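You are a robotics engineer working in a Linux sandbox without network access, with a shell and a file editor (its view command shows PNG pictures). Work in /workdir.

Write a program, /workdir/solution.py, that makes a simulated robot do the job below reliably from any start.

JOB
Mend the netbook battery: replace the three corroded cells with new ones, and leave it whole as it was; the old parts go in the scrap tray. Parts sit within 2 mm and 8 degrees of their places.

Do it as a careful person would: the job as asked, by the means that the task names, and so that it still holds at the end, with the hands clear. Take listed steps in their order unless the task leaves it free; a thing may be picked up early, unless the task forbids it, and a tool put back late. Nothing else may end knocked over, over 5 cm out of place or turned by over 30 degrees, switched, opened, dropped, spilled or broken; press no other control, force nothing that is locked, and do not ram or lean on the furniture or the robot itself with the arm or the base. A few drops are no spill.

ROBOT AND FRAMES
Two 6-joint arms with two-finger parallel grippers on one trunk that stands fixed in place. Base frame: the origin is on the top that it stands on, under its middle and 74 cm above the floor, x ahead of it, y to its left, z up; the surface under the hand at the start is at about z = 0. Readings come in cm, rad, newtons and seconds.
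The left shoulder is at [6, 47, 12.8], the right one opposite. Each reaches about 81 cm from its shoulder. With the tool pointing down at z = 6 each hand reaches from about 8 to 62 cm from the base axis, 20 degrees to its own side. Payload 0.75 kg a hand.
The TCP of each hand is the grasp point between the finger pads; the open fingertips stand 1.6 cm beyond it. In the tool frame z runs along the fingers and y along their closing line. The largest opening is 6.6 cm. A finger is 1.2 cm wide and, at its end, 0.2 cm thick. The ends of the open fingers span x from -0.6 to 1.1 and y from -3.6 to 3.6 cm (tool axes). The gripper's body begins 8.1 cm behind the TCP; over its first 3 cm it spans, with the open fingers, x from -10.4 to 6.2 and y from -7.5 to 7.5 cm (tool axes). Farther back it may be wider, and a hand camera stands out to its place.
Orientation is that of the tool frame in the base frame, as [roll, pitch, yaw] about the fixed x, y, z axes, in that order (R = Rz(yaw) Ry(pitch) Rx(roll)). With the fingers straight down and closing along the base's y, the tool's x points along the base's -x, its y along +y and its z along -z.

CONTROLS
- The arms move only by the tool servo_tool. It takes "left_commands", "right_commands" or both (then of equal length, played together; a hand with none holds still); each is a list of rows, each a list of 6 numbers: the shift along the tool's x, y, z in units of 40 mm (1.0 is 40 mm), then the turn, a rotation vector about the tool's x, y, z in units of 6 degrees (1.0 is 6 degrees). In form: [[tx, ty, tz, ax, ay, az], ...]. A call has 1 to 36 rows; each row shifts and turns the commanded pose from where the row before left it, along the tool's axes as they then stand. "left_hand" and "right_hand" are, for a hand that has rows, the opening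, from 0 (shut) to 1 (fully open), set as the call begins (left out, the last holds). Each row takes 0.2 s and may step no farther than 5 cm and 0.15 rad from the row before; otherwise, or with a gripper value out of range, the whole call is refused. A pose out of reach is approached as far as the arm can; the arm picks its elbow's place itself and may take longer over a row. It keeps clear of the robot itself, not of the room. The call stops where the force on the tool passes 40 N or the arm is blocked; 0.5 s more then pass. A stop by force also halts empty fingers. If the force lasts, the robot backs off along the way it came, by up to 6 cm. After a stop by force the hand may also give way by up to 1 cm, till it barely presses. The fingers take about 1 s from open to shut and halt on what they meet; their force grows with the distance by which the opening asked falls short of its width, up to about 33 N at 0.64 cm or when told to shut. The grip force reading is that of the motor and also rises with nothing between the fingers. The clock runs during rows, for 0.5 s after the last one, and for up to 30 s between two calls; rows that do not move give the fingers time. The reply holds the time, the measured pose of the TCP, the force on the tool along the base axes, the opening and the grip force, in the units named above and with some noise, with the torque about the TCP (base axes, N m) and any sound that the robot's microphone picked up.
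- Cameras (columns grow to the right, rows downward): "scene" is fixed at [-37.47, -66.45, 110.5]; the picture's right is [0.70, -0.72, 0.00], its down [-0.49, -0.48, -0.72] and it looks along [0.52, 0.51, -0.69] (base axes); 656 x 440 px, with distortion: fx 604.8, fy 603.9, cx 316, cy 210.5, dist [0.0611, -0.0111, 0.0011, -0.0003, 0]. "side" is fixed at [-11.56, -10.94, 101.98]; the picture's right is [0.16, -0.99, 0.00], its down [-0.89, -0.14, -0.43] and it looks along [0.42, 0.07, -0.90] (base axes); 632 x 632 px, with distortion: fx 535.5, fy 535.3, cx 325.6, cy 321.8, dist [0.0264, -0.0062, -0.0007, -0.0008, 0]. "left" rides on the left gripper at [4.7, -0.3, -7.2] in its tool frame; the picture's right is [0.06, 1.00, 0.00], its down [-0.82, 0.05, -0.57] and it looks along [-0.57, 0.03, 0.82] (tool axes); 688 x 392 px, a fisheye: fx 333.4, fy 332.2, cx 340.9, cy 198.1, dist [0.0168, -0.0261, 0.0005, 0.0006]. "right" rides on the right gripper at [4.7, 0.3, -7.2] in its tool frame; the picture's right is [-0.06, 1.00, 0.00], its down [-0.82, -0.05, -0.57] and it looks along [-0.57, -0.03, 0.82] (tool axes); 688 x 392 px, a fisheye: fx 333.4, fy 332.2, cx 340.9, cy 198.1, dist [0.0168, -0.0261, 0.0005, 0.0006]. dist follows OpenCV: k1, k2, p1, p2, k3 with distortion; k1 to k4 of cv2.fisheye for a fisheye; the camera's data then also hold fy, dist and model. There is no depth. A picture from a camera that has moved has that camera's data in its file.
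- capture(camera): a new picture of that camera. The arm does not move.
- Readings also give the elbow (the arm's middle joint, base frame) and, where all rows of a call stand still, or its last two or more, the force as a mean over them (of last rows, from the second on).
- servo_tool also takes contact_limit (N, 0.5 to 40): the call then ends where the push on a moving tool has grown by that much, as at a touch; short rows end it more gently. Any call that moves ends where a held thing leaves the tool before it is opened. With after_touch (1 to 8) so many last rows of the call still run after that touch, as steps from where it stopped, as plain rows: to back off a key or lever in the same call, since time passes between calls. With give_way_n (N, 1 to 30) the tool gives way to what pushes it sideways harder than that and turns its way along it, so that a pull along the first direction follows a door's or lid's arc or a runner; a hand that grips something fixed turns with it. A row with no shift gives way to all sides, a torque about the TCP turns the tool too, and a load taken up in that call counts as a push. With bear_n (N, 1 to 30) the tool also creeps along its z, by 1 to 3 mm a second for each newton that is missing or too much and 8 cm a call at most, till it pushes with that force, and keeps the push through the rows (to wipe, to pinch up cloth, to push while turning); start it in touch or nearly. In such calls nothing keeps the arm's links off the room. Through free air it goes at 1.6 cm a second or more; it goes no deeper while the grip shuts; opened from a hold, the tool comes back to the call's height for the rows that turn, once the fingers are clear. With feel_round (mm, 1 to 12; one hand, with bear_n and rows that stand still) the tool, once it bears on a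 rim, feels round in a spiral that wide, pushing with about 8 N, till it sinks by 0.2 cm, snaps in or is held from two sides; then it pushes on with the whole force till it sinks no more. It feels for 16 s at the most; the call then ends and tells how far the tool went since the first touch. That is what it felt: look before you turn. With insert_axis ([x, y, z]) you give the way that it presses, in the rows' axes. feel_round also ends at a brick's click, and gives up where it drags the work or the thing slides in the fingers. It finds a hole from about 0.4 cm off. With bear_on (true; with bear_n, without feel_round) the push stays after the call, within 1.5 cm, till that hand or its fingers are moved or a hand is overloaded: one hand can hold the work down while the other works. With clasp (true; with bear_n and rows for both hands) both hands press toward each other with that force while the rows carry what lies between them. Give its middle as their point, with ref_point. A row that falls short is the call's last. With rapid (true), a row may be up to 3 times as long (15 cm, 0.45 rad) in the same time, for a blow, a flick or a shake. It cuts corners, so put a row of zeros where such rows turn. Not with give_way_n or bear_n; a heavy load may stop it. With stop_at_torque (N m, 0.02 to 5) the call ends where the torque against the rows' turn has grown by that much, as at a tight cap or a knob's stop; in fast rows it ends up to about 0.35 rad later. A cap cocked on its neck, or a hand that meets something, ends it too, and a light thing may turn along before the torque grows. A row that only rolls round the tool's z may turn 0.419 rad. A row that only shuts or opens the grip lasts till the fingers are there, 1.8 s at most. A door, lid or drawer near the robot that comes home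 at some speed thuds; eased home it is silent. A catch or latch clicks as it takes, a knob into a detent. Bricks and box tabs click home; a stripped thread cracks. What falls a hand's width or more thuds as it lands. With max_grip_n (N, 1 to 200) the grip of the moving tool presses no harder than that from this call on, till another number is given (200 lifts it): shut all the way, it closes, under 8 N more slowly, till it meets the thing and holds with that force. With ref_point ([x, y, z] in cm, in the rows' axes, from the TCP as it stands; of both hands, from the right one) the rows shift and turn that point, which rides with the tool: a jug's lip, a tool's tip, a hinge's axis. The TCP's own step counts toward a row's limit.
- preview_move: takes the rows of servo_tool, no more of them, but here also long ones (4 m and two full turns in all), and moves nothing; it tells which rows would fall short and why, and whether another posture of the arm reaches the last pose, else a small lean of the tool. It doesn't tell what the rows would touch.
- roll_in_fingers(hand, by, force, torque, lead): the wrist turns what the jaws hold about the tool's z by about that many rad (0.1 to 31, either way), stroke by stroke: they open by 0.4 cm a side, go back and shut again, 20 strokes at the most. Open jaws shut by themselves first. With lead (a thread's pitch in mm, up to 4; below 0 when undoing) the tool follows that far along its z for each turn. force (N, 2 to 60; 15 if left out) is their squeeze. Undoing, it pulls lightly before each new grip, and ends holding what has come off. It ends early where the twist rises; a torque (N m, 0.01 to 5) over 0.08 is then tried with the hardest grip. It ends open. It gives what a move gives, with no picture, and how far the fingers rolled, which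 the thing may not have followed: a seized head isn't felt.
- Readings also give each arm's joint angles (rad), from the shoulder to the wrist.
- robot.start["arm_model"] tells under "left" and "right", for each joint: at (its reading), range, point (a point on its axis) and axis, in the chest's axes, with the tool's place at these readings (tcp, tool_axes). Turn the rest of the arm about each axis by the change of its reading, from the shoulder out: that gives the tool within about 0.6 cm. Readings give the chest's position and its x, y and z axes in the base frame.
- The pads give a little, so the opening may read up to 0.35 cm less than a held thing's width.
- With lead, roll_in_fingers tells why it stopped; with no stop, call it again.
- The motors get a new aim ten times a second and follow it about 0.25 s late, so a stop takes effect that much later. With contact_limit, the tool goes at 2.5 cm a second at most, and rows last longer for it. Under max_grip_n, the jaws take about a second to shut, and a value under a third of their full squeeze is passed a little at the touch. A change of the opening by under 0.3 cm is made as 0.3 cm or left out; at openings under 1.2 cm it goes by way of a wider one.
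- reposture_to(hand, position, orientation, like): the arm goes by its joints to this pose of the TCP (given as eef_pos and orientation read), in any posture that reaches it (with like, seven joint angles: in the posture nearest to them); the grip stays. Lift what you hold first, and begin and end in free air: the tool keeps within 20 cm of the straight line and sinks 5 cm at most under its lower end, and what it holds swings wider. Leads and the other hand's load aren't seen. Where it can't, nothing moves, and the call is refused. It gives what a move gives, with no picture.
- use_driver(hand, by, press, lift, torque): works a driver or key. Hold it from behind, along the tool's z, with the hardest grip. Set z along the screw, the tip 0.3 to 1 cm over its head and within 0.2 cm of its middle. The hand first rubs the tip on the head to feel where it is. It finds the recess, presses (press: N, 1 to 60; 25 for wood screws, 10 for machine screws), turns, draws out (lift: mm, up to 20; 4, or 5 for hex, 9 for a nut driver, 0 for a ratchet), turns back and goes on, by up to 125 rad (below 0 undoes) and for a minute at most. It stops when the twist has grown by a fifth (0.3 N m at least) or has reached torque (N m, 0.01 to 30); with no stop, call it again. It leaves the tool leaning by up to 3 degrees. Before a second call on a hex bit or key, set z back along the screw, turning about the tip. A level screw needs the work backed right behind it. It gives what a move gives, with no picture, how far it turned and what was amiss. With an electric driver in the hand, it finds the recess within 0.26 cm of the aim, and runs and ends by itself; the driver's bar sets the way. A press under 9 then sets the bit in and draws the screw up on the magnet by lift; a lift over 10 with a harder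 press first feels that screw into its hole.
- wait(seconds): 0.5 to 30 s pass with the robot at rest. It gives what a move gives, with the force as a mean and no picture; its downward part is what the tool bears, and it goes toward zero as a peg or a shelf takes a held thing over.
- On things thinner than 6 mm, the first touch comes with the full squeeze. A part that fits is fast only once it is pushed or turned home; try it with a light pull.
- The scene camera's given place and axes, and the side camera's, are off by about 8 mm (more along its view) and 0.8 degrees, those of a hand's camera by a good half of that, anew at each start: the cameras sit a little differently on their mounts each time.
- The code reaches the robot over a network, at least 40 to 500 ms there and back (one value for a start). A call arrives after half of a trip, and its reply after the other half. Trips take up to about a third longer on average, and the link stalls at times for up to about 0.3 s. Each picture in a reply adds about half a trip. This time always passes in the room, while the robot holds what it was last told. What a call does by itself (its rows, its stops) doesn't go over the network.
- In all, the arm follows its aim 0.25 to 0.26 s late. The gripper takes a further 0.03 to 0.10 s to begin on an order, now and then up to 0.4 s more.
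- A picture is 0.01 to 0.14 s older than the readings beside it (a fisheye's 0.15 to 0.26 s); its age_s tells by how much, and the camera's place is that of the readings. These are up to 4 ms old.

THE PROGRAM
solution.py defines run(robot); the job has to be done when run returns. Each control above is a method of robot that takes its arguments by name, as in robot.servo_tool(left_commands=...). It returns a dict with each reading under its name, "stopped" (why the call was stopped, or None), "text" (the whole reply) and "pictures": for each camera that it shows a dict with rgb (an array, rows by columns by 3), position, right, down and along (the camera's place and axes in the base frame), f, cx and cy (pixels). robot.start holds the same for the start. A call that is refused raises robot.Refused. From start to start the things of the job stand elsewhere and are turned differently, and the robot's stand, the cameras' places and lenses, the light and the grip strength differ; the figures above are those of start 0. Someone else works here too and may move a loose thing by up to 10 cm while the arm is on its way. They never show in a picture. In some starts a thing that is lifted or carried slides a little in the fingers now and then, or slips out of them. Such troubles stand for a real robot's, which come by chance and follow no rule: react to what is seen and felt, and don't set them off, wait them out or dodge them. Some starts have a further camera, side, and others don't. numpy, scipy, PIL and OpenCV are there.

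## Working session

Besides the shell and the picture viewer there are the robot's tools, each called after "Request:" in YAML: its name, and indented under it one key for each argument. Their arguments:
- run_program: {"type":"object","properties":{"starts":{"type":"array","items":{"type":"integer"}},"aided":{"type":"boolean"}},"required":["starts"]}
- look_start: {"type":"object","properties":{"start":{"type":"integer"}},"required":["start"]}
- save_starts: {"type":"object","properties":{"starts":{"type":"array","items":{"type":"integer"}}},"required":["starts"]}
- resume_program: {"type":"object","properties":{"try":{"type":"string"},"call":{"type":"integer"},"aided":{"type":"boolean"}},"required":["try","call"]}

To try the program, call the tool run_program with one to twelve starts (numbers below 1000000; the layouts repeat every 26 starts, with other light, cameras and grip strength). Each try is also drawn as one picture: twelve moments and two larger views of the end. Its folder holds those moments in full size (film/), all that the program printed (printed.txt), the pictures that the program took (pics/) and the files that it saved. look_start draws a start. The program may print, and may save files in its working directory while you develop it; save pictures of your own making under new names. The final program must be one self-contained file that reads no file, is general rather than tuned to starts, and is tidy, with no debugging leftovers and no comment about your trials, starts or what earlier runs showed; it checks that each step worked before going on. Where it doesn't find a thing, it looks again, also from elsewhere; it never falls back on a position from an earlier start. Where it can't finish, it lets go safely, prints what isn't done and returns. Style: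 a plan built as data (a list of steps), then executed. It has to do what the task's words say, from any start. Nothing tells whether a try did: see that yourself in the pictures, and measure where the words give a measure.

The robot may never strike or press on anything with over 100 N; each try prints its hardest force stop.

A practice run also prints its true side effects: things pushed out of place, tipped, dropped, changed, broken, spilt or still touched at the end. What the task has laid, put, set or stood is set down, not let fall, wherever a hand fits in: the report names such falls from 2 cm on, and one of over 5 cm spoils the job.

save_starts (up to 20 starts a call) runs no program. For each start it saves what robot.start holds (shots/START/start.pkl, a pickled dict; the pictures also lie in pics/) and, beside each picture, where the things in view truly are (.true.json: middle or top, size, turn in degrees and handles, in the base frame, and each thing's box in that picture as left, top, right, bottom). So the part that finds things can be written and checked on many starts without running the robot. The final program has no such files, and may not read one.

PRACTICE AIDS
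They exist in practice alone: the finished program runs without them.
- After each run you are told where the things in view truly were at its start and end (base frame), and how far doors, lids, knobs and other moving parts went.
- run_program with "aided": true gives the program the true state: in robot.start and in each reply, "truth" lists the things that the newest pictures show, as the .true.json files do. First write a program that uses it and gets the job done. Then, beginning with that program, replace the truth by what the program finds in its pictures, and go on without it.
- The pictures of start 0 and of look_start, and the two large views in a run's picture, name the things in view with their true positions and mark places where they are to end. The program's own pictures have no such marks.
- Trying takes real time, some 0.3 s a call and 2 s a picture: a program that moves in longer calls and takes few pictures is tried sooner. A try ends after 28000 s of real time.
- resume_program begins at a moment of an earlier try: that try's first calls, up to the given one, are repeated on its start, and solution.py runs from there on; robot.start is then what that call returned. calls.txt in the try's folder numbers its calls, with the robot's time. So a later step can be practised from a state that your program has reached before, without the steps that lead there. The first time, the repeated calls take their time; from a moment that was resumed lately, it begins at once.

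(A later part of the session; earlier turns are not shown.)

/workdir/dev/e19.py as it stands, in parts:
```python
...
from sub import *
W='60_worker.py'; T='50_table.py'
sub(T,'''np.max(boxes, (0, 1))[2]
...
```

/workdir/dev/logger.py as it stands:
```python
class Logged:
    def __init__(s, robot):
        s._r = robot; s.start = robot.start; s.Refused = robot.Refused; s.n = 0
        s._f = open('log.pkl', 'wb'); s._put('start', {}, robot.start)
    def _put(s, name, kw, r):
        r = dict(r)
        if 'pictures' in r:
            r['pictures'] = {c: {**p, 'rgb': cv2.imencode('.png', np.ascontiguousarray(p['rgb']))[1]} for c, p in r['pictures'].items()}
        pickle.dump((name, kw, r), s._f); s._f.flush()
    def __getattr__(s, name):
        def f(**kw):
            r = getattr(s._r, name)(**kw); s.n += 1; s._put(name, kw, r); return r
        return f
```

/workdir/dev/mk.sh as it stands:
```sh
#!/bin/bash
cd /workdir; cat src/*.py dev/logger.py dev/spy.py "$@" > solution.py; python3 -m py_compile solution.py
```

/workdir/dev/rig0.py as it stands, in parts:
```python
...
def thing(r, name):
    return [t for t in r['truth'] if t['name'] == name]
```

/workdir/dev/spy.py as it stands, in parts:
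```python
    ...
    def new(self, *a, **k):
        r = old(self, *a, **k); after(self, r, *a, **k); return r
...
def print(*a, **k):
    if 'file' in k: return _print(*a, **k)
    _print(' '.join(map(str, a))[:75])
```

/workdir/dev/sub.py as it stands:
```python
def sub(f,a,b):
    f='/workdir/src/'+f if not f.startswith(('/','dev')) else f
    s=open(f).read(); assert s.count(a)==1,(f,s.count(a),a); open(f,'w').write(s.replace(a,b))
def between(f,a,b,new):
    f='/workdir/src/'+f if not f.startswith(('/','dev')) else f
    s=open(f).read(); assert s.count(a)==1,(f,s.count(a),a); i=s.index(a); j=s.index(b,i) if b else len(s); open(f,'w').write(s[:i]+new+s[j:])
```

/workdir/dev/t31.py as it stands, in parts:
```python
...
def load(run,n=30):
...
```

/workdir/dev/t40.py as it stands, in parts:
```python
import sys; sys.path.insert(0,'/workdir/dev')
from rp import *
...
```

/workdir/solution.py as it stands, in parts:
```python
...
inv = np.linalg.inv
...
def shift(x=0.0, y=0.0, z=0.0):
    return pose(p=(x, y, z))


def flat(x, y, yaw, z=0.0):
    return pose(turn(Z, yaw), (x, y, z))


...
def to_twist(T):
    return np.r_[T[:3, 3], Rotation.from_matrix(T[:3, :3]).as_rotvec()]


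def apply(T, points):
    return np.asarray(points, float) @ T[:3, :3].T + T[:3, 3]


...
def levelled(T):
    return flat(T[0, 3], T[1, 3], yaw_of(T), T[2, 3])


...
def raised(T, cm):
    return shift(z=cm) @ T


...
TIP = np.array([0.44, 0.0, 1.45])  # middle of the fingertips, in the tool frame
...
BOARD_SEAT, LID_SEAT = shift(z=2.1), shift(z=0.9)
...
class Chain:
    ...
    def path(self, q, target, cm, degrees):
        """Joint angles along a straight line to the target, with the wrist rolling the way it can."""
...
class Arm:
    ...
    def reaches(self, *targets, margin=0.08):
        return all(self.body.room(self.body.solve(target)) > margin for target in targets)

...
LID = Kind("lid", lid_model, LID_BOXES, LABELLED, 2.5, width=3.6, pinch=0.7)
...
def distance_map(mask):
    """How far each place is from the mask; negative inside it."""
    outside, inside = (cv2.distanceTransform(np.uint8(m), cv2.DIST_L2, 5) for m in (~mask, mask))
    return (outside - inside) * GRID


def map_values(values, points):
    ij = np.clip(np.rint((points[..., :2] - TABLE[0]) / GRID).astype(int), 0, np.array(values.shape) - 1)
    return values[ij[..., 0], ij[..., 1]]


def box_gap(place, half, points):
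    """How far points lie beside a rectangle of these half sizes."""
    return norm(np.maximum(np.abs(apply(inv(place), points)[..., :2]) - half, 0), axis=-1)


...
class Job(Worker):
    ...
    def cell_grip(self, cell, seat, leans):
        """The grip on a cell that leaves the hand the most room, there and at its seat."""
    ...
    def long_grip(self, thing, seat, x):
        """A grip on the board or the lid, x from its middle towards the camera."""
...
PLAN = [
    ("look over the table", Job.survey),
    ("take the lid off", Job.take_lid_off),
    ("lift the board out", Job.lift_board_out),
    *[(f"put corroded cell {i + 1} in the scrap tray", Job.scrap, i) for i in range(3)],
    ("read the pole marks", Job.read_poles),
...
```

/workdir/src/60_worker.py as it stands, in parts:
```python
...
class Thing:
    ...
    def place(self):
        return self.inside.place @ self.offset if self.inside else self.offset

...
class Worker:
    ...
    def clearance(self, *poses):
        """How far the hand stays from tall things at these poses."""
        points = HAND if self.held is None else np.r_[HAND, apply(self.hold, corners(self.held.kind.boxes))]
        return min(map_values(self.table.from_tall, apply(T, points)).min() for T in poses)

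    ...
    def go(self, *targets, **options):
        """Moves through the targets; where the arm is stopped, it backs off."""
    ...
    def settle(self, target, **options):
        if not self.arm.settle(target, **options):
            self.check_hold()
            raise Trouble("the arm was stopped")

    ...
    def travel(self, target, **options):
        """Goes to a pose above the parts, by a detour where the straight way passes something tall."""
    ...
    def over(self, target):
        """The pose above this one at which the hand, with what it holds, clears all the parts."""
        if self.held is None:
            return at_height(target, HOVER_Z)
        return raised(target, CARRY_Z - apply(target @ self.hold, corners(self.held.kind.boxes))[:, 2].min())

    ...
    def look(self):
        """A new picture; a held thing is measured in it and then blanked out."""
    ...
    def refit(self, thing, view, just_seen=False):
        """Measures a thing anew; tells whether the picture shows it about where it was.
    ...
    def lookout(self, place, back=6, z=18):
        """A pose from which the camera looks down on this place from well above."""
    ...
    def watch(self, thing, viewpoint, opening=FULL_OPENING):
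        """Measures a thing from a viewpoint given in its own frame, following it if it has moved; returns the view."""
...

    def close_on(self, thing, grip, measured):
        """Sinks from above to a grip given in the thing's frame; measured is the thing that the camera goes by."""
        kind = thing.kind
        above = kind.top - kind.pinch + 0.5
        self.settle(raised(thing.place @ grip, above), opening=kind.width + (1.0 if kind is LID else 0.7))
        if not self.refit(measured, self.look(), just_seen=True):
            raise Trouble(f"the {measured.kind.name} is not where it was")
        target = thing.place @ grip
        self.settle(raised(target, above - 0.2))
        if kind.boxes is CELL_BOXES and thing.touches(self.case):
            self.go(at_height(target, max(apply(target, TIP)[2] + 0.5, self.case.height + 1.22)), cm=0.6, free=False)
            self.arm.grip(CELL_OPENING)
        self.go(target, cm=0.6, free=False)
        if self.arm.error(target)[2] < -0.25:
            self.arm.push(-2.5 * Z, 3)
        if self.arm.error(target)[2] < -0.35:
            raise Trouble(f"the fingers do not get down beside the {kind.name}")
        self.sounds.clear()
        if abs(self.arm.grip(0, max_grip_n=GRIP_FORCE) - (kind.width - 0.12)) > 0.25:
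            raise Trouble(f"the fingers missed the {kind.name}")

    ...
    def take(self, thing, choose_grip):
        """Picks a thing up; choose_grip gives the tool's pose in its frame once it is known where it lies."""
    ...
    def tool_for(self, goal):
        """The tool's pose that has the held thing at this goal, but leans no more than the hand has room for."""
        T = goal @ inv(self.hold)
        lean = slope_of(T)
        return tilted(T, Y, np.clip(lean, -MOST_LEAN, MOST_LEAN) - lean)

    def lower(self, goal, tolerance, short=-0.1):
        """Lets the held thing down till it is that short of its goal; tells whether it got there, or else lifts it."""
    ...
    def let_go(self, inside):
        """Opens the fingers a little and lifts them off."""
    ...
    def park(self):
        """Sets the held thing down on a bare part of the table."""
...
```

Request:
run_program:
  starts: [217,218,219,220,221,222,223,224,225,226,227,228]

```text
start 217: the program ran to its end; ended at 567 s after 356 calls; force stops 0; side effects: none; picture: runs/043_start217/film.png
truly, at the start (base frame, cm): green cell middle [37.9, 21.8, 0.9], turned 91.0 degrees; green cell middle [34.0, 53.6, 0.9], turned -45.0 degrees; green cell middle [21.2, 45.8, 0.9], turned -92.0 degrees; battery lid middle [30.6, 18.0, 2.2], turned -90.0 degrees; scrap tray top [31.3, -7.5, 0.4], turned -73.0 degrees; cell rest middle [32.6, 41.5, 0.7], turned -90.0 degrees; battery case middle [30.6, 18.0, 1.4], turned -90.0 degrees; battery leaflet middle [58.2, 9.2, 13.3], turned -95.0 degrees
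truly, at the end (base frame, cm): green cell middle [31.2, 10.6, 1.2], turned -90.0 degrees; green cell middle [31.3, 24.3, 1.2], turned -90.0 degrees; green cell middle [31.3, 17.5, 1.2], turned -90.0 degrees; battery lid middle [31.2, 17.4, 2.2], turned -90.0 degrees; corroded cell middle [31.9, -7.4, 1.3], turned -73.0 degrees; corroded cell middle [27.9, -8.5, 1.3], turned -74.0 degrees; corroded cell middle [34.7, -6.5, 1.3], turned -73.0 degrees; scrap tray top [31.3, -7.5, 0.4], turned -73.0 degrees; cell rest middle [32.6, 41.5, 0.7], turned -90.0 degrees; battery case middle [31.2, 17.4, 1.4], turned -90.0 degrees; scrap tray middle [31.3, -7.5, 1.2], turned -73.0 degrees; battery leaflet middle [58.2, 9.2, 13.3], turned -95.0 degrees
The battery is mended.

start 218: the program ran to its end; ended at 474 s after 335 calls; force stops 0; side effects: none; picture: runs/043_start218/film.png
truly, at the start (base frame, cm): green cell middle [49.5, 22.7, 0.9], turned -99.0 degrees; green cell middle [46.9, 33.1, 0.9], turned 164.0 degrees; green cell middle [42.6, 49.9, 0.9], turned -22.0 degrees; battery lid middle [35.6, 18.0, 2.2], turned -90.0 degrees; scrap tray top [41.3, -8.9, 0.4], turned -96.0 degrees; scrap tray middle [41.3, -8.9, 1.2], turned -96.0 degrees; battery case middle [35.6, 18.0, 1.4], turned -90.0 degrees; cell rest middle [37.6, 41.5, 0.7], turned -90.0 degrees; battery leaflet middle [65.0, 15.8, 13.3], turned -96.0 degrees
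truly, at the end (base frame, cm): green cell middle [35.7, 10.8, 1.1], turned -89.0 degrees; green cell middle [35.6, 17.8, 1.2], turned -89.0 degrees; green cell middle [35.6, 24.7, 1.2], turned -89.0 degrees; battery lid middle [35.6, 17.7, 2.2], turned -89.0 degrees; corroded cell middle [46.1, -9.8, 1.3], turned -96.0 degrees; corroded cell middle [42.3, -8.6, 1.3], turned -101.0 degrees; corroded cell middle [38.7, -8.8, 1.3], turned -96.0 degrees; scrap tray top [41.3, -9.0, 0.4], turned -96.0 degrees; battery case middle [35.6, 17.7, 1.4], turned -89.0 degrees; cell rest middle [37.6, 41.5, 0.7], turned -90.0 degrees; scrap tray middle [41.3, -9.0, 1.2], turned -96.0 degrees; battery leaflet middle [65.0, 15.8, 13.3], turned -96.0 degrees
The battery is mended.

start 219: the program ran to its end; ended at 533 s after 336 calls; force stops 0; side effects: none; picture: runs/043_start219/film.png
truly, at the start (base frame, cm): green cell middle [46.9, 15.6, 0.9], turned -61.0 degrees; green cell middle [22.9, 22.3, 0.9], turned 57.0 degrees; green cell middle [58.6, 43.3, 0.9], turned -10.0 degrees; battery lid middle [35.6, 18.0, 2.2], turned -90.0 degrees; scrap tray top [31.8, -7.3, 0.4], turned -114.0 degrees; scrap tray middle [31.8, -7.3, 1.2], turned -114.0 degrees; battery case middle [35.6, 18.0, 1.4], turned -90.0 degrees; cell rest middle [37.6, 41.5, 0.7], turned -90.0 degrees; battery leaflet middle [64.3, 12.0, 13.3], turned -98.0 degrees
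truly, at the end (base frame, cm): green cell middle [35.6, 10.6, 1.2], turned -90.0 degrees; green cell middle [35.5, 17.5, 1.1], turned -90.0 degrees; green cell middle [35.5, 24.4, 1.2], turned -90.0 degrees; battery lid middle [35.6, 17.5, 2.2], turned -89.0 degrees; corroded cell middle [31.6, -7.4, 1.3], turned -113.0 degrees; corroded cell middle [34.7, -8.0, 1.3], turned -114.0 degrees; corroded cell middle [28.6, -6.0, 1.3], turned -113.0 degrees; scrap tray top [31.8, -7.3, 0.4], turned -114.0 degrees; cell rest middle [37.6, 41.5, 0.7], turned -90.0 degrees; battery case middle [35.6, 17.5, 1.4], turned -90.0 degrees; scrap tray middle [31.8, -7.3, 1.2], turned -114.0 degrees; battery leaflet middle [64.3, 12.0, 13.3], turned -98.0 degrees
The battery is mended.

start 220: the program ran to its end; ended at 514 s after 321 calls; force stops 0; side effects: none; picture: runs/043_start220/film.png
truly, at the start (base frame, cm): green cell middle [44.4, 34.6, 0.9], turned -117.0 degrees; green cell middle [43.5, 15.3, 0.9], turned 133.0 degrees; green cell middle [39.5, 49.8, 0.9], turned -175.0 degrees; battery lid middle [30.6, 18.0, 2.2], turned -90.0 degrees; scrap tray top [32.2, -8.3, 0.4], turned -115.0 degrees; cell rest middle [32.6, 41.5, 0.7], turned -90.0 degrees; battery case middle [30.6, 18.0, 1.4], turned -90.0 degrees; scrap tray middle [32.2, -8.3, 1.2], turned -115.0 degrees
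truly, at the end (base frame, cm): green cell middle [31.0, 17.6, 1.2], turned -89.0 degrees; green cell middle [31.0, 10.7, 1.2], turned -89.0 degrees; green cell middle [31.0, 24.5, 1.2], turned -89.0 degrees; battery lid middle [31.0, 17.6, 2.2], turned -90.0 degrees; corroded cell middle [36.5, -10.2, 1.3], turned -116.0 degrees; corroded cell middle [32.9, -8.8, 1.3], turned -116.0 degrees; corroded cell middle [29.6, -7.2, 1.3], turned -115.0 degrees; scrap tray top [32.2, -8.3, 0.4], turned -115.0 degrees; cell rest middle [32.6, 41.5, 0.7], turned -90.0 degrees; battery case middle [31.0, 17.6, 1.4], turned -89.0 degrees; scrap tray middle [32.2, -8.3, 1.2], turned -115.0 degrees; battery leaflet middle [60.0, 11.1, 13.3], turned -95.0 degrees
The battery is mended.

start 221: the program ran to its end; ended at 512 s after 357 calls; force stops 0; side effects: none; picture: runs/043_start221/film.png
truly, at the start (base frame, cm): green cell middle [22.1, 45.5, 0.9], turned 42.0 degrees; green cell middle [21.8, 29.6, 0.9], turned -31.0 degrees; green cell middle [50.0, 34.1, 0.9], turned -162.0 degrees; battery lid middle [30.6, 18.0, 2.2], turned -90.0 degrees; scrap tray top [21.9, -6.6, 0.4], turned -101.0 degrees; cell rest middle [32.6, 41.5, 0.7], turned -90.0 degrees; battery case middle [30.6, 18.0, 1.4], turned -90.0 degrees
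truly, at the end (base frame, cm): green cell middle [30.7, 24.5, 1.2], turned -90.0 degrees; green cell middle [30.6, 10.7, 1.2], turned -90.0 degrees; green cell middle [30.7, 17.6, 1.2], turned -90.0 degrees; battery lid middle [30.7, 17.6, 2.2], turned -90.0 degrees; corroded cell middle [21.9, -6.6, 1.3], turned -100.0 degrees; corroded cell middle [24.9, -7.2, 1.3], turned -101.0 degrees; corroded cell middle [18.3, -6.2, 1.3], turned -101.0 degrees; scrap tray top [21.8, -6.6, 0.4], turned -101.0 degrees; cell rest middle [32.6, 41.5, 0.7], turned -90.0 degrees; battery case middle [30.7, 17.6, 1.4], turned -90.0 degrees; scrap tray middle [21.8, -6.6, 1.2], turned -101.0 degrees; battery leaflet middle [56.0, 6.8, 13.3], turned -104.0 degrees
The battery is mended.

start 222: the program ran to its end; ended at 588 s after 346 calls; force stops 0; side effects: none; picture: runs/043_start222/film.png
truly, at the start (base frame, cm): green cell middle [23.7, 37.1, 0.9], turned -159.0 degrees; green cell middle [46.3, 10.9, 0.9], turned 86.0 degrees; green cell middle [42.5, 25.0, 0.9], turned 42.0 degrees; battery lid middle [35.6, 18.0, 2.2], turned -90.0 degrees; scrap tray top [42.4, -9.4, 0.4], turned -76.0 degrees; battery case middle [35.6, 18.0, 1.4], turned -90.0 degrees; cell rest middle [37.6, 41.5, 0.7], turned -90.0 degrees; scrap tray middle [42.4, -9.4, 1.2], turned -76.0 degrees
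truly, at the end (base frame, cm): green cell middle [35.4, 24.2, 1.2], turned -88.0 degrees; green cell middle [35.9, 10.4, 1.2], turned -88.0 degrees; green cell middle [35.6, 17.3, 1.2], turned -88.0 degrees; battery lid middle [35.6, 17.3, 2.2], turned -88.0 degrees; corroded cell middle [43.0, -13.2, 1.3], turned 16.0 degrees; corroded cell middle [43.2, -8.1, 1.3], turned -73.0 degrees; corroded cell middle [39.4, -9.2, 1.3], turned -73.0 degrees; scrap tray top [42.6, -9.3, 0.4], turned -74.0 degrees; cell rest middle [37.6, 41.5, 0.7], turned -90.0 degrees; battery case middle [35.6, 17.3, 1.4], turned -88.0 degrees; scrap tray middle [42.6, -9.3, 1.2], turned -74.0 degrees; battery leaflet middle [66.3, 20.8, 13.3], turned -90.0 degrees
The battery is mended.

start 223: the program ran to its end; ended at 606 s after 355 calls; force stops 0; side effects: none; picture: runs/043_start223/film.png
truly, at the start (base frame, cm): green cell middle [18.5, 8.5, 0.9], turned -12.0 degrees; green cell middle [26.7, 33.0, 0.9], turned -10.0 degrees; green cell middle [18.5, 32.3, 0.9], turned -161.0 degrees; battery lid middle [30.6, 18.0, 2.2], turned -90.0 degrees; scrap tray top [19.2, -1.9, 0.4], turned -84.0 degrees; cell rest middle [31.6, 41.3, 0.7], turned -112.0 degrees; battery leaflet middle [56.2, 27.8, 13.3], turned -95.0 degrees; battery case middle [30.6, 18.0, 1.4], turned -90.0 degrees
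truly, at the end (base frame, cm): green cell middle [30.8, 10.8, 1.2], turned -89.0 degrees; green cell middle [30.6, 17.7, 1.2], turned -89.0 degrees; green cell middle [30.4, 24.7, 1.2], turned -89.0 degrees; battery lid middle [30.6, 17.7, 2.2], turned -89.0 degrees; corroded cell middle [19.8, -1.9, 1.3], turned 95.0 degrees; corroded cell middle [22.9, -1.5, 1.3], turned -85.0 degrees; corroded cell middle [16.2, -2.0, 1.3], turned 96.0 degrees; scrap tray top [19.2, -1.9, 0.4], turned -84.0 degrees; cell rest middle [31.6, 41.3, 0.7], turned -112.0 degrees; battery case middle [30.6, 17.7, 1.4], turned -89.0 degrees; battery leaflet middle [56.2, 27.8, 13.3], turned -95.0 degrees; scrap tray middle [19.2, -1.9, 1.2], turned -84.0 degrees
The battery is mended.

start 224: the program ran to its end; ended at 492 s after 355 calls; force stops 0; side effects: none; picture: runs/043_start224/film.png
truly, at the start (base frame, cm): green cell middle [33.4, 24.2, 0.9], turned 54.0 degrees; green cell middle [4.5, 27.1, 0.9], turned -2.0 degrees; green cell middle [40.5, 44.1, 0.9], turned -45.0 degrees; battery lid middle [25.6, 18.0, 2.2], turned -90.0 degrees; scrap tray top [28.0, -10.9, 0.4], turned -116.0 degrees; scrap tray middle [28.0, -10.9, 1.2], turned -116.0 degrees; battery case middle [25.6, 18.0, 1.4], turned -90.0 degrees; cell rest middle [27.6, 41.5, 0.7], turned -90.0 degrees; battery leaflet middle [56.5, 18.0, 13.3], turned -90.0 degrees
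truly, at the end (base frame, cm): green cell middle [25.7, 10.5, 1.2], turned -90.0 degrees; green cell middle [25.7, 17.4, 1.2], turned -90.0 degrees; green cell middle [25.7, 24.3, 1.2], turned -90.0 degrees; battery lid middle [25.8, 17.4, 2.2], turned -90.0 degrees; corroded cell middle [31.6, -13.5, 1.3], turned -125.0 degrees; corroded cell middle [28.4, -10.8, 1.3], turned -116.0 degrees; corroded cell middle [24.8, -9.7, 1.3], turned -116.0 degrees; scrap tray top [28.0, -11.0, 0.4], turned -116.0 degrees; cell rest middle [27.6, 41.5, 0.7], turned -90.0 degrees; battery case middle [25.8, 17.4, 1.4], turned -90.0 degrees; scrap tray middle [28.0, -11.0, 1.2], turned -116.0 degrees; battery leaflet middle [56.5, 18.0, 13.3], turned -90.0 degrees
The battery is mended.

start 225: the program ran to its end; ended at 476 s after 346 calls; force stops 0; side effects: none; picture: runs/043_start225/film.png
truly, at the start (base frame, cm): green cell middle [46.4, 22.9, 0.9], turned -168.0 degrees; green cell middle [19.9, 31.9, 0.9], turned 137.0 degrees; green cell middle [44.7, 35.2, 0.9], turned -39.0 degrees; battery lid middle [35.6, 28.0, 2.2], turned -90.0 degrees; scrap tray top [34.7, 0.4, 0.4], turned -76.0 degrees; scrap tray middle [34.7, 0.4, 1.2], turned -76.0 degrees; cell rest middle [37.6, 51.5, 0.7], turned -90.0 degrees; battery case middle [35.6, 28.0, 1.4], turned -90.0 degrees; battery leaflet middle [63.9, 15.2, 13.3], turned -88.0 degrees
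truly, at the end (base frame, cm): green cell middle [35.7, 20.8, 1.2], turned -89.0 degrees; green cell middle [35.3, 34.6, 1.2], turned -89.0 degrees; green cell middle [35.4, 27.8, 1.2], turned -89.0 degrees; battery lid middle [35.5, 27.7, 2.2], turned -89.0 degrees; corroded cell middle [35.2, 0.3, 1.3], turned -77.0 degrees; corroded cell middle [38.0, 1.1, 1.3], turned -76.0 degrees; corroded cell middle [31.4, -0.6, 1.3], turned -77.0 degrees; scrap tray top [34.7, 0.4, 0.4], turned -76.0 degrees; battery case middle [35.5, 27.7, 1.4], turned -89.0 degrees; cell rest middle [37.6, 51.5, 0.7], turned -90.0 degrees; scrap tray middle [34.7, 0.4, 1.2], turned -76.0 degrees; battery leaflet middle [63.9, 15.2, 13.3], turned -88.0 degrees
The battery is mended.

start 226: the program ran to its end; ended at 722 s after 427 calls; force stops 2, the hardest at 46 N; side effects: none; picture: runs/043_start226/film.png
truly, at the start (base frame, cm): green cell middle [6.7, 31.2, 0.9], turned 105.0 degrees; green cell middle [38.4, 44.6, 0.9], turned -111.0 degrees; green cell middle [13.0, 22.8, 0.9], turned 131.0 degrees; battery lid middle [25.6, 23.0, 2.2], turned -90.0 degrees; scrap tray top [29.6, -0.5, 0.4], turned -106.0 degrees; cell rest middle [27.6, 46.5, 0.7], turned -90.0 degrees; battery case middle [25.6, 23.0, 1.4], turned -90.0 degrees; battery leaflet middle [55.4, 30.6, 13.3], turned -95.0 degrees
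truly, at the end (base frame, cm): green cell middle [25.2, 22.9, 1.2], turned -88.0 degrees; green cell middle [24.9, 29.8, 1.2], turned -88.0 degrees; green cell middle [25.3, 16.1, 1.1], turned -88.0 degrees; battery lid middle [25.1, 22.9, 2.2], turned -88.0 degrees; corroded cell middle [30.0, -0.8, 1.3], turned -106.0 degrees; corroded cell middle [33.1, -1.6, 1.3], turned -107.0 degrees; corroded cell middle [26.5, 0.5, 1.3], turned 73.0 degrees; scrap tray top [29.6, -0.5, 0.4], turned -106.0 degrees; battery case middle [25.1, 22.9, 1.4], turned -88.0 degrees; cell rest middle [27.6, 46.5, 0.7], turned -90.0 degrees; battery leaflet middle [55.4, 30.6, 13.3], turned -95.0 degrees; scrap tray middle [29.6, -0.5, 1.2], turned -106.0 degrees
put corroded cell 3 in the scrap tray: the corroded cell slipped out of the fingers
put corroded cell 3 in the scrap tray: the arm was stopped on its way
put corroded cell 3 in the scrap tray: the arm was stopped on its way
The battery is mended.

start 227: the program ran to its end; ended at 502 s after 350 calls; force stops 0; side effects: none; picture: runs/043_start227/film.png
truly, at the start (base frame, cm): green cell middle [37.3, 42.1, 0.9], turned -106.0 degrees; green cell middle [11.5, 34.3, 0.9], turned -135.0 degrees; green cell middle [34.9, 22.1, 0.9], turned 14.0 degrees; battery lid middle [25.6, 28.0, 2.2], turned -90.0 degrees; scrap tray top [21.4, 2.7, 0.4], turned -59.0 degrees; battery case middle [25.6, 28.0, 1.4], turned -90.0 degrees; cell rest middle [27.6, 51.5, 0.7], turned -90.0 degrees; battery leaflet middle [52.9, 38.2, 13.3], turned -94.0 degrees
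truly, at the end (base frame, cm): green cell middle [24.9, 35.4, 1.2], turned -89.0 degrees; green cell middle [25.0, 28.4, 1.2], turned -89.0 degrees; green cell middle [25.2, 21.5, 1.2], turned -88.0 degrees; battery lid middle [25.1, 28.4, 2.2], turned -89.0 degrees; corroded cell middle [21.5, 3.1, 1.3], turned 122.0 degrees; corroded cell middle [24.0, 4.6, 1.3], turned 121.0 degrees; corroded cell middle [18.7, 1.3, 1.3], turned 121.0 degrees; scrap tray top [21.5, 2.9, 0.4], turned -58.0 degrees; battery case middle [25.1, 28.4, 1.4], turned -89.0 degrees; battery leaflet middle [52.9, 38.2, 13.3], turned -94.0 degrees; cell rest middle [27.6, 51.5, 0.7], turned -90.0 degrees; scrap tray middle [21.5, 2.9, 1.2], turned -58.0 degrees
The battery is mended.

start 228: the program ran to its end; ended at 529 s after 352 calls; force stops 0; side effects: none; picture: runs/043_start228/film.png
truly, at the start (base frame, cm): green cell middle [43.4, 28.4, 0.9], turned 112.0 degrees; green cell middle [23.8, 32.4, 0.9], turned 176.0 degrees; green cell middle [22.6, 17.0, 0.9], turned 109.0 degrees; battery lid middle [35.6, 18.0, 2.2], turned -90.0 degrees; scrap tray top [40.3, -10.3, 0.4], turned -129.0 degrees; scrap tray middle [40.3, -10.3, 1.2], turned -129.0 degrees; battery case middle [35.6, 18.0, 1.4], turned -90.0 degrees; cell rest middle [37.6, 41.5, 0.7], turned -90.0 degrees; battery leaflet middle [65.7, 20.6, 13.3], turned -90.0 degrees
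truly, at the end (base frame, cm): green cell middle [36.1, 17.4, 1.1], turned -90.0 degrees; green cell middle [36.1, 24.3, 1.2], turned -90.0 degrees; green cell middle [36.1, 10.5, 1.1], turned -90.0 degrees; battery lid middle [36.2, 17.4, 2.2], turned -90.0 degrees; corroded cell middle [43.8, -13.3, 1.3], turned -127.0 degrees; corroded cell middle [37.9, -11.2, 1.3], turned -40.0 degrees; corroded cell middle [40.4, -7.1, 1.3], turned -29.0 degrees; scrap tray top [40.3, -10.4, 0.4], turned -129.0 degrees; battery case middle [36.2, 17.4, 1.4], turned -90.0 degrees; cell rest middle [37.6, 41.5, 0.7], turned -90.0 degrees; scrap tray middle [40.3, -10.4, 1.2], turned -129.0 degrees; battery leaflet middle [65.7, 20.6, 13.3], turned -90.0 degrees
The battery is mended.
```

```bash
cd /workdir; ls runs/043_start226 runs/043_start226/film; ls runs/043_start226/pics | grep png | tr '\n' ' ' | cut -c1-1500; grep -v "capture" runs/043_start226/calls.txt | sed -n 85,135p | tr '\n' ';' | sed 's/ s servo_tool//g'; dev/mk.sh
```

```text
runs/043_start226:
calls.txt
film
film.png
pics
printed.txt
solution.py

runs/043_start226/film:
00_0s.png
01_25s.png
02_72s.png
03_95s.png
04_133s.png
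05_169s.png
06_236s.png
07_293s.png
08_404s.png
09_509s.png
10_662s.png
11_722s.png
000_left.png 000_right.png 000_scene.png 000_side.png 004_left.png 006_left.png 009_left.png 011_left.png 013_left.png 016_left.png 018_left.png 021_left.png 023_left.png 026_left.png 029_left.png 031_left.png 036_right.png 040_right.png 043_right.png 045_right.png 054_left.png 058_left.png 080_left.png 082_left.png 086_left.png 089_left.png 092_left.png 094_left.png 099_left.png 104_left.png 107_left.png 110_left.png 114_left.png 116_left.png 118_left.png 122_left.png 130_left.png 133_left.png 138_left.png 143_left.png 145_left.png 148_left.png 152_left.png 160_left.png 163_left.png 168_left.png 172_left.png 175_left.png 177_left.png 180_left.png 188_left.png 195_left.png 197_left.png 199_left.png 203_left.png 213_left.png 217_left.png 226_left.png 231_left.png 236_left.png 239_left.png 245_left.png 249_left.png 251_left.png 254_left.png 256_left.png 258_left.png 260_left.png 264_left.png 272_left.png 274_left.png 277_left.png 292_left.png 297_left.png 299_left.png 301_left.png 304_left.png 309_left.png 312_left.png 315_left.png 330_left.png 334_left.png 336_left.png 338_left.png 340_left.png 342_left.png 346_left.png 349_left.png 355_left.png 357_left.png 360_left.png 371_left.png 374_left.png 379_left.png 389_left.png 393_left.png 395_left.png 397_left.png 399_left.png 405_left.png 407_left.png 410_left.png 419_left.png 423_left.png 426_left.png 428_left.png 431_left.png 433_left.png 435_left.png 438_left.png 446_left.png 448_left.png 451_left.png 460_left.png 465_left.png
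123 216.7;125 218.5;126 220.1;127 221.3;128 222.7;129 223.9;130 226.1;132 228.2;133 232.0;135 234.1;136 235.7;137 238.8;139 242.1;140 244.7;141 246.9;143 249.8;145 252.7;147 255.2;148 256.6;150 258.5;151 260.1;152 261.3;153 262.7;154 263.9;155 266.1;157 267.9;158 271.5;159 273.1;160 274.7;161 277.9;163 281.0;165 283.4;167 285.9;168 287.3;169 288.7;171 290.6;172 292.0;173 293.4;174 294.8;175 295.8;176 298.0;177 299.6;178 301.4;180 303.9;181 305.3;182 306.7;184 308.5;185 309.9;186 311.3;187 312.8;188 313.9;
```

Request:
run_program:
  starts: [226]

```text
start 226: the program ran to its end; ended at 622 s after 365 calls; force stops 0; side effects: none; picture: runs/044_start226/film.png
truly, at the start (base frame, cm): green cell middle [6.7, 31.2, 0.9], turned 105.0 degrees; green cell middle [38.4, 44.6, 0.9], turned -111.0 degrees; green cell middle [13.0, 22.8, 0.9], turned 131.0 degrees; battery lid middle [25.6, 23.0, 2.2], turned -90.0 degrees; scrap tray top [29.6, -0.5, 0.4], turned -106.0 degrees; cell rest middle [27.6, 46.5, 0.7], turned -90.0 degrees; battery case middle [25.6, 23.0, 1.4], turned -90.0 degrees; battery leaflet middle [55.4, 30.6, 13.3], turned -95.0 degrees
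truly, at the end (base frame, cm): green cell middle [25.4, 23.4, 1.2], turned -90.0 degrees; green cell middle [25.4, 30.3, 1.2], turned -90.0 degrees; green cell middle [25.5, 16.5, 1.2], turned -90.0 degrees; battery lid middle [25.4, 23.4, 2.2], turned -90.0 degrees; corroded cell middle [29.4, -0.5, 1.3], turned -105.0 degrees; corroded cell middle [32.5, -1.6, 1.3], turned -107.0 degrees; corroded cell middle [27.0, 0.5, 1.3], turned 73.0 degrees; scrap tray top [29.6, -0.5, 0.4], turned -106.0 degrees; battery case middle [25.4, 23.4, 1.4], turned -90.0 degrees; cell rest middle [27.6, 46.5, 0.7], turned -90.0 degrees; battery leaflet middle [55.4, 30.6, 13.3], turned -95.0 degrees; scrap tray middle [29.6, -0.5, 1.2], turned -106.0 degrees
lay new cell 2 in, red end to plus: the new cell slipped out of the fingers
The battery is mended.
```

```bash
cd /workdir; cp dev/final_v1.py solution.py; cat > dev/t42.py <<'E'
import sys,json,cv2,numpy as np
run=sys.argv[1]; ids=[int(a) for a in sys.argv[2].split(',')]; s=float(sys.argv[3]); cols=int(sys.argv[4])
ims=[]
for i in ids:
    f='runs/%s/pics/%03d_left'%(run,i); im=cv2.imread(f+'.png'); j=json.load(open(f+'.json'))
    j=j.get('camera',j) if isinstance(j.get('camera',None),dict) else j
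    print(i,np.round(j['position'],1),np.round(j['along'],2),np.round(j['right'],2))
    im=cv2.resize(im,None,fx=s,fy=s,interpolation=cv2.INTER_AREA); cv2.putText(im,str(i),(4,16),0,0.55,(0,255,255),2); ims.append(im)
while len(ims)%cols: ims.append(ims[0]*0)
cv2.imwrite('view/a.png',np.vstack([np.hstack(ims[i:i+cols]) for i in range(0,len(ims),cols)]))
E
python3 dev/t42.py 043_start226 152,160,163,168,172,175,177,180,188,195,197,199,203,213,217,226 0.55 4; cat runs/043_start226/calls.txt | sed -n 130,205p | awk '{printf "%s:%s%s ", $1,$2,($4=="capture"?"C":"")}'
```

```text
152 [25.7 21.7 12.4] [-0.02  0.27 -0.96] [-1.   -0.06  0.  ]
160 [25.3 21.6 14.2] [-0.02  0.27 -0.96] [-1.   -0.06  0.  ]
163 [31.6 -3.7 14.3] [ 0.08  0.34 -0.94] [-0.97  0.24  0.  ]
168 [32.5 -3.2 10.7] [ 0.07  0.3  -0.95] [-0.97  0.23  0.  ]
172 [29.3 -2.4 27.5] [-0.01  0.35 -0.94] [-1.   -0.05 -0.  ]
175 [25.8  9.2 18.4] [-0.02  0.57 -0.82] [-1.   -0.06 -0.02]
177 [25.7 28.7 16.1] [-0.01  0.26 -0.97] [-1.   -0.06 -0.  ]
180 [25.5 28.7 12.4] [-0.03  0.27 -0.96] [-1.   -0.06  0.01]
188 [25.5 28.5 14.4] [-0.02  0.27 -0.96] [-1.   -0.06  0.  ]
195 [29.7 -2.2 27.5] [-0.03  0.35 -0.94] [-1.   -0.06  0.01]
197 [26.6 12.9 18.3] [-0.01  0.57 -0.82] [-1.   -0.06 -0.02]
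199 [30.3 21.2 15.7] [-0.03  0.26 -0.96] [-1.  -0.1  0. ]
203 [30.7 21.4 12.5] [-0.02  0.26 -0.97] [-0.99 -0.1  -0.  ]
213 [30.7 18.1 14.1] [-0.06  0.59 -0.8 ] [-0.99 -0.11 -0.01]
217 [30.8 18.1 11.3] [-0.05  0.58 -0.82] [-0.99 -0.11 -0.02]
226 [29.8 23.5 15.2] [ 0.03 -0.25 -0.97] [1.  0.1 0. ]
130:226.1 131:226.4C 132:228.2 133:232.0 134:232.3C 135:234.1 136:235.7 137:238.8 138:239.1C 139:242.1 140:244.7 141:246.9 142:247.2C 143:249.8 144:250.1C 145:252.7 146:253.0C 147:255.2 148:256.6 149:256.9C 150:258.5 151:260.1 152:261.3 153:262.7 154:263.9 155:266.1 156:266.4C 157:267.9 158:271.5 159:273.1 160:274.7 161:277.9 162:278.2C 163:281.0 164:281.3C 165:283.4 166:283.7C 167:285.9 168:287.3 169:288.7 170:289.0C 171:290.6 172:292.0 173:293.4 174:294.8 175:295.8 176:298.0 177:299.6 178:301.4 179:301.7C 180:303.9 181:305.3 182:306.7 183:307.0C 184:308.5 185:309.9 186:311.3 187:312.8 188:313.9 189:316.1 190:322.5 191:322.8C 192:325.0 193:326.4 194:327.8 195:328.1C 196:329.6 197:331.4 198:332.6 199:335.0 200:335.3C 201:336.9 202:343.1 203:343.4C 204:345.3 205:346.9 
```

View /workdir/view/a.png

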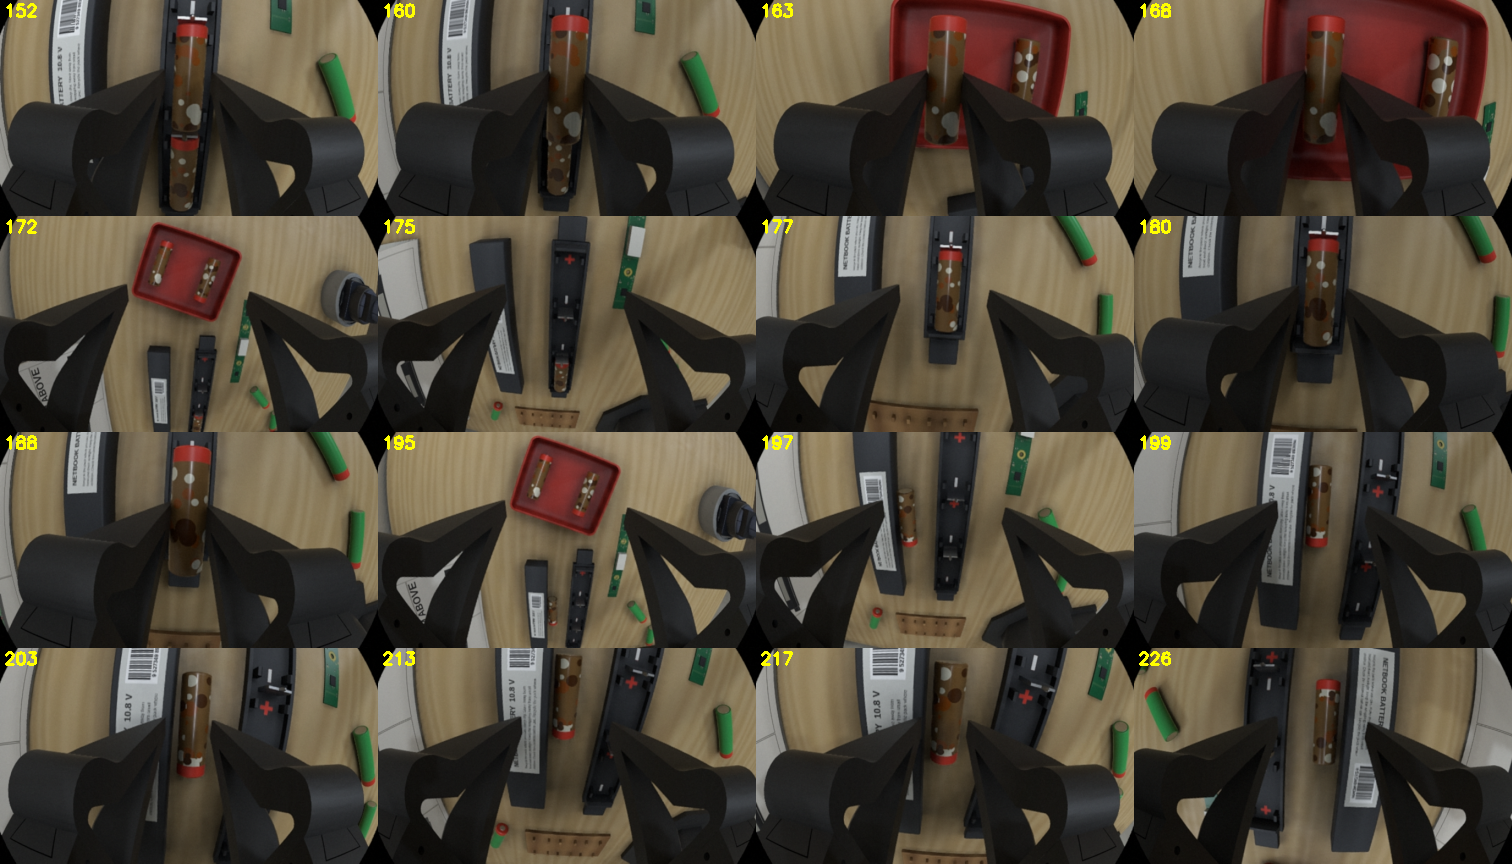

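```bash
cd /workdir; cat > /tmp/e.py <<'E'
import sys; sys.path.insert(0,'/workdir/dev')
from sub import *
sub('60_worker.py','''    def close_on(self, thing, grip, measured):
''','''    def sidestep(self, thing):
        """The shift that takes a finger down past a loose neighbour that lies against this thing."""
        neighbours = [other for other in self.things if other not in (thing, self.case) and other.inside is None]
        sides = [side * thing.place[:3, 1] for side in (-1, 1) if thing.kind is not LID]
        step = np.zeros(3)
        for side in sides:
            finger = thing.place[:3, 3] + (thing.kind.width / 2 + 0.6) * side
            step -= 0.9 * side * any(box_gap(other.place, other.kind.half, finger) < 0.25 for other in neighbours)
        return step

    def close_on(self, thing, grip, measured):
''')
sub('60_worker.py','''        above = kind.top - kind.pinch + 0.5
        self.settle(raised(thing.place @ grip, above), opening=kind.width + (1.0 if kind is LID else 0.7))
''','''        above, step = kind.top - kind.pinch + 0.5, self.sidestep(thing)
        opening = kind.width + (1.0 if kind is LID else 0.7)
        self.settle(shift(*step) @ raised(thing.place @ grip, above), opening=opening)
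''')
sub('60_worker.py','''        self.settle(raised(target, above - 0.2))
        if kind.boxes''','''        self.settle(shift(*step) @ raised(target, above - 0.2))
        if step.any():  # the back of the finger nudges the neighbour aside
            self.go(shift(*step / 2) @ raised(target, 1.0), raised(target, 0.6), cm=0.2, free=False)
            self.settle(raised(target, 0.7), free=False)
        if kind.boxes''')
E
python3 /tmp/e.py; awk 'length>120' src/*.py; cat > dev/test_crowd.py <<'E'


def crowd(job, index, gap):
    lid, cell = job.lid, job.new[index]
    job.watch(cell, inv(cell.place) @ job.over(cell.place @ job.cell_grip(cell, None, (0, 20))))
    job.take(lid, lambda: job.long_grip(lid, LID_SEAT, 3.0))
    best = None
    room = ~job.table.bare
    for other in job.things:
        if other not in (lid, cell):
            room |= box_gap(other.place, other.kind.half, job.table.points) == 0
    room &= box_gap(cell.place, cell.kind.half, job.table.points) > 1.0
    room = distance_map(room)
    for side in (1, -1):
        for yaw in (0, 180):
            for along in (-4.0, -6.0, -8.0):
                sign = np.sign(apply(inv(job.hold), TIP)[0])
                goal = levelled(raised(cell.place, -cell.place[2, 3])) @ flat(0, side * (0.9 + 1.79 + gap), yaw) @ shift(-sign * along)
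                T = job.tool_for(goal)
                if job.arm.reaches(T, job.over(T), margin=0.2) and job.clearance(T) > 2:
                    g = map_values(room, apply(goal, lid.kind.spine)).min()
                    if best is None or g > best[0]:
                        best = g, goal
    if best is None or best[0] < 2.3:
        print("no place", index, best and best[0])
        job.park()
        return
    goal = best[1]
    job.travel(job.over(job.tool_for(goal)))
    job.look()
    job.settle(raised(job.tool_for(goal), 2.2))
    job.settle(raised(job.tool_for(goal), 0.8))
    job.lower(goal, (1, 1, 0.5, 5))
    job.let_go(None)
    job.refit(lid, job.look())
    job.watch(cell, inv(cell.place) @ job.over(cell.place @ job.cell_grip(cell, None, (0, 20))))
    before = lid.place
    print("gap", index, round(float(box_gap(lid.place, lid.kind.half, cell.place[:3, 3])) - 0.9, 2), "step", job.sidestep(cell).round(2))
    job.take(cell, lambda: job.cell_grip(cell, None, (0, 20)))
    print("  taken, hold", to_twist(job.hold).round(2))
    job.park()
    job.watch(lid, inv(lid.place) @ job.lookout(lid.place))
    print("  lid moved", to_twist(inv(before) @ lid.place).round(2))


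PLAN[2:] = [("crowd 0", crowd, 0, 0.05), ("crowd 1", crowd, 1, 0.2), ("crowd 2", crowd, 2, 0.1), PLAN[-1]]
E
dev/mk.sh; cat dev/test_crowd.py >> solution.py; grep -n "PLAN" dev/spy.py dev/logger.py
```

```text
(no output)
```

Request:
run_program:
  starts: [218,220,225]

```text
start 218: the program ran to its end; ended at 390 s after 269 calls; force stops 0; side effects: none; picture: runs/045_start218/film.png
truly, at the start (base frame, cm): green cell middle [49.5, 22.7, 0.9], turned -99.0 degrees; green cell middle [46.9, 33.1, 0.9], turned 164.0 degrees; green cell middle [42.6, 49.9, 0.9], turned -22.0 degrees; battery lid middle [35.6, 18.0, 2.2], turned -90.0 degrees; scrap tray top [41.3, -8.9, 0.4], turned -96.0 degrees; scrap tray middle [41.3, -8.9, 1.2], turned -96.0 degrees; battery case middle [35.6, 18.0, 1.4], turned -90.0 degrees; cell rest middle [37.6, 41.5, 0.7], turned -90.0 degrees; battery leaflet middle [65.0, 15.8, 13.3], turned -96.0 degrees
truly, at the end (base frame, cm): protection board middle [35.6, 17.8, 2.6], turned -90.0 degrees; green cell middle [50.6, 22.4, 0.9], turned -98.0 degrees; green cell middle [46.9, 33.1, 0.9], turned 164.0 degrees; green cell middle [42.6, 49.9, 0.9], turned -22.0 degrees; battery lid middle [46.4, 15.2, 1.3], turned -99.0 degrees; corroded cell middle [35.6, 24.7, 1.2], turned -90.0 degrees; corroded cell middle [35.6, 17.8, 1.2], turned -90.0 degrees; corroded cell middle [35.6, 10.9, 1.2], turned -90.0 degrees; scrap tray top [41.3, -9.0, 0.4], turned -96.0 degrees; cell rest middle [37.6, 41.5, 0.7], turned -90.0 degrees; battery case middle [35.6, 17.8, 1.4], turned -90.0 degrees; scrap tray middle [41.3, -9.0, 1.2], turned -96.0 degrees
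no place 0 1.59845
no place 1 1.0
gap 2 0.17 step [ 0.89 -0.15  0.  ]
crowd 2: the fingers do not get down beside the new cell
gap 2 0.17 step [ 0.89 -0.15  0.  ]
crowd 2: the fingers do not get down beside the new cell
gap 2 0.52 step [ 0.89 -0.15  0.  ]
crowd 2: the fingers do not get down beside the new cell
gap 2 0.41 step [ 0.89 -0.13  0.  ]
crowd 2: the fingers do not get down beside the new cell
Not done: crowd 2; take the hands away

start 220: the program ran to its end; ended at 307 s after 158 calls; force stops 0; side effects: none; picture: runs/045_start220/film.png
truly, at the start (base frame, cm): green cell middle [44.4, 34.6, 0.9], turned -117.0 degrees; green cell middle [43.5, 15.3, 0.9], turned 133.0 degrees; green cell middle [39.5, 49.8, 0.9], turned -175.0 degrees; battery lid middle [30.6, 18.0, 2.2], turned -90.0 degrees; scrap tray top [32.2, -8.3, 0.4], turned -115.0 degrees; cell rest middle [32.6, 41.5, 0.7], turned -90.0 degrees; battery case middle [30.6, 18.0, 1.4], turned -90.0 degrees; scrap tray middle [32.2, -8.3, 1.2], turned -115.0 degrees
truly, at the end (base frame, cm): protection board middle [30.9, 17.6, 2.6], turned -90.0 degrees; green cell middle [40.8, 24.9, 0.9], turned -117.0 degrees; green cell middle [43.5, 15.3, 0.9], turned 133.0 degrees; green cell middle [39.5, 49.8, 0.9], turned -175.0 degrees; battery lid middle [60.0, 45.5, 1.3], turned 22.0 degrees; corroded cell middle [30.8, 24.5, 1.2], turned -90.0 degrees; corroded cell middle [30.8, 17.6, 1.2], turned -90.0 degrees; corroded cell middle [30.9, 10.7, 1.2], turned -90.0 degrees; scrap tray top [32.2, -8.3, 0.4], turned -115.0 degrees; cell rest middle [32.6, 41.5, 0.7], turned -90.0 degrees; battery case middle [30.9, 17.6, 1.4], turned -90.0 degrees;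 scrap tray middle [32.2, -8.3, 1.2], turned -115.0 degrees; battery leaflet middle [60.0, 11.1, 13.3], turned -95.0 degrees
gap 0 0.05 step [-0.81  0.4   0.  ]
  taken, hold [ 0.58  0.03  1.1  -3.14 -0.    0.06]
  lid moved [ 0.07 -0.97  0.1   0.    0.    0.06]
no place 1 -0.7
no place 2 0.5
The battery is mended.

start 225: the program ran to its end; ended at 212 s after 133 calls; force stops 0; side effects: none; picture: runs/045_start225/film.png
truly, at the start (base frame, cm): green cell middle [46.4, 22.9, 0.9], turned -168.0 degrees; green cell middle [19.9, 31.9, 0.9], turned 137.0 degrees; green cell middle [44.7, 35.2, 0.9], turned -39.0 degrees; battery lid middle [35.6, 28.0, 2.2], turned -90.0 degrees; scrap tray top [34.7, 0.4, 0.4], turned -76.0 degrees; scrap tray middle [34.7, 0.4, 1.2], turned -76.0 degrees; cell rest middle [37.6, 51.5, 0.7], turned -90.0 degrees; battery case middle [35.6, 28.0, 1.4], turned -90.0 degrees; battery leaflet middle [63.9, 15.2, 13.3], turned -88.0 degrees
truly, at the end (base frame, cm): protection board middle [35.4, 27.6, 2.6], turned -89.0 degrees; green cell middle [46.4, 22.9, 0.9], turned -168.0 degrees; green cell middle [19.9, 31.9, 0.9], turned 137.0 degrees; green cell middle [44.7, 35.2, 0.9], turned -39.0 degrees; battery lid middle [28.7, 27.3, 1.3], turned -90.0 degrees; corroded cell middle [35.3, 34.5, 1.2], turned -89.0 degrees; corroded cell middle [35.4, 27.6, 1.2], turned -89.0 degrees; corroded cell middle [35.5, 20.7, 1.2], turned -89.0 degrees; scrap tray top [34.7, 0.4, 0.4], turned -76.0 degrees; battery case middle [35.4, 27.6, 1.4], turned -89.0 degrees; cell rest middle [37.6, 51.5, 0.7], turned -90.0 degrees; scrap tray middle [34.7, 0.4, 1.2], turned -76.0 degrees; battery leaflet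 middle [63.9, 15.2, 13.3], turned -88.0 degrees
no place 0 None
no place 1 0.25
no place 2 -1.25
The battery is mended.
```

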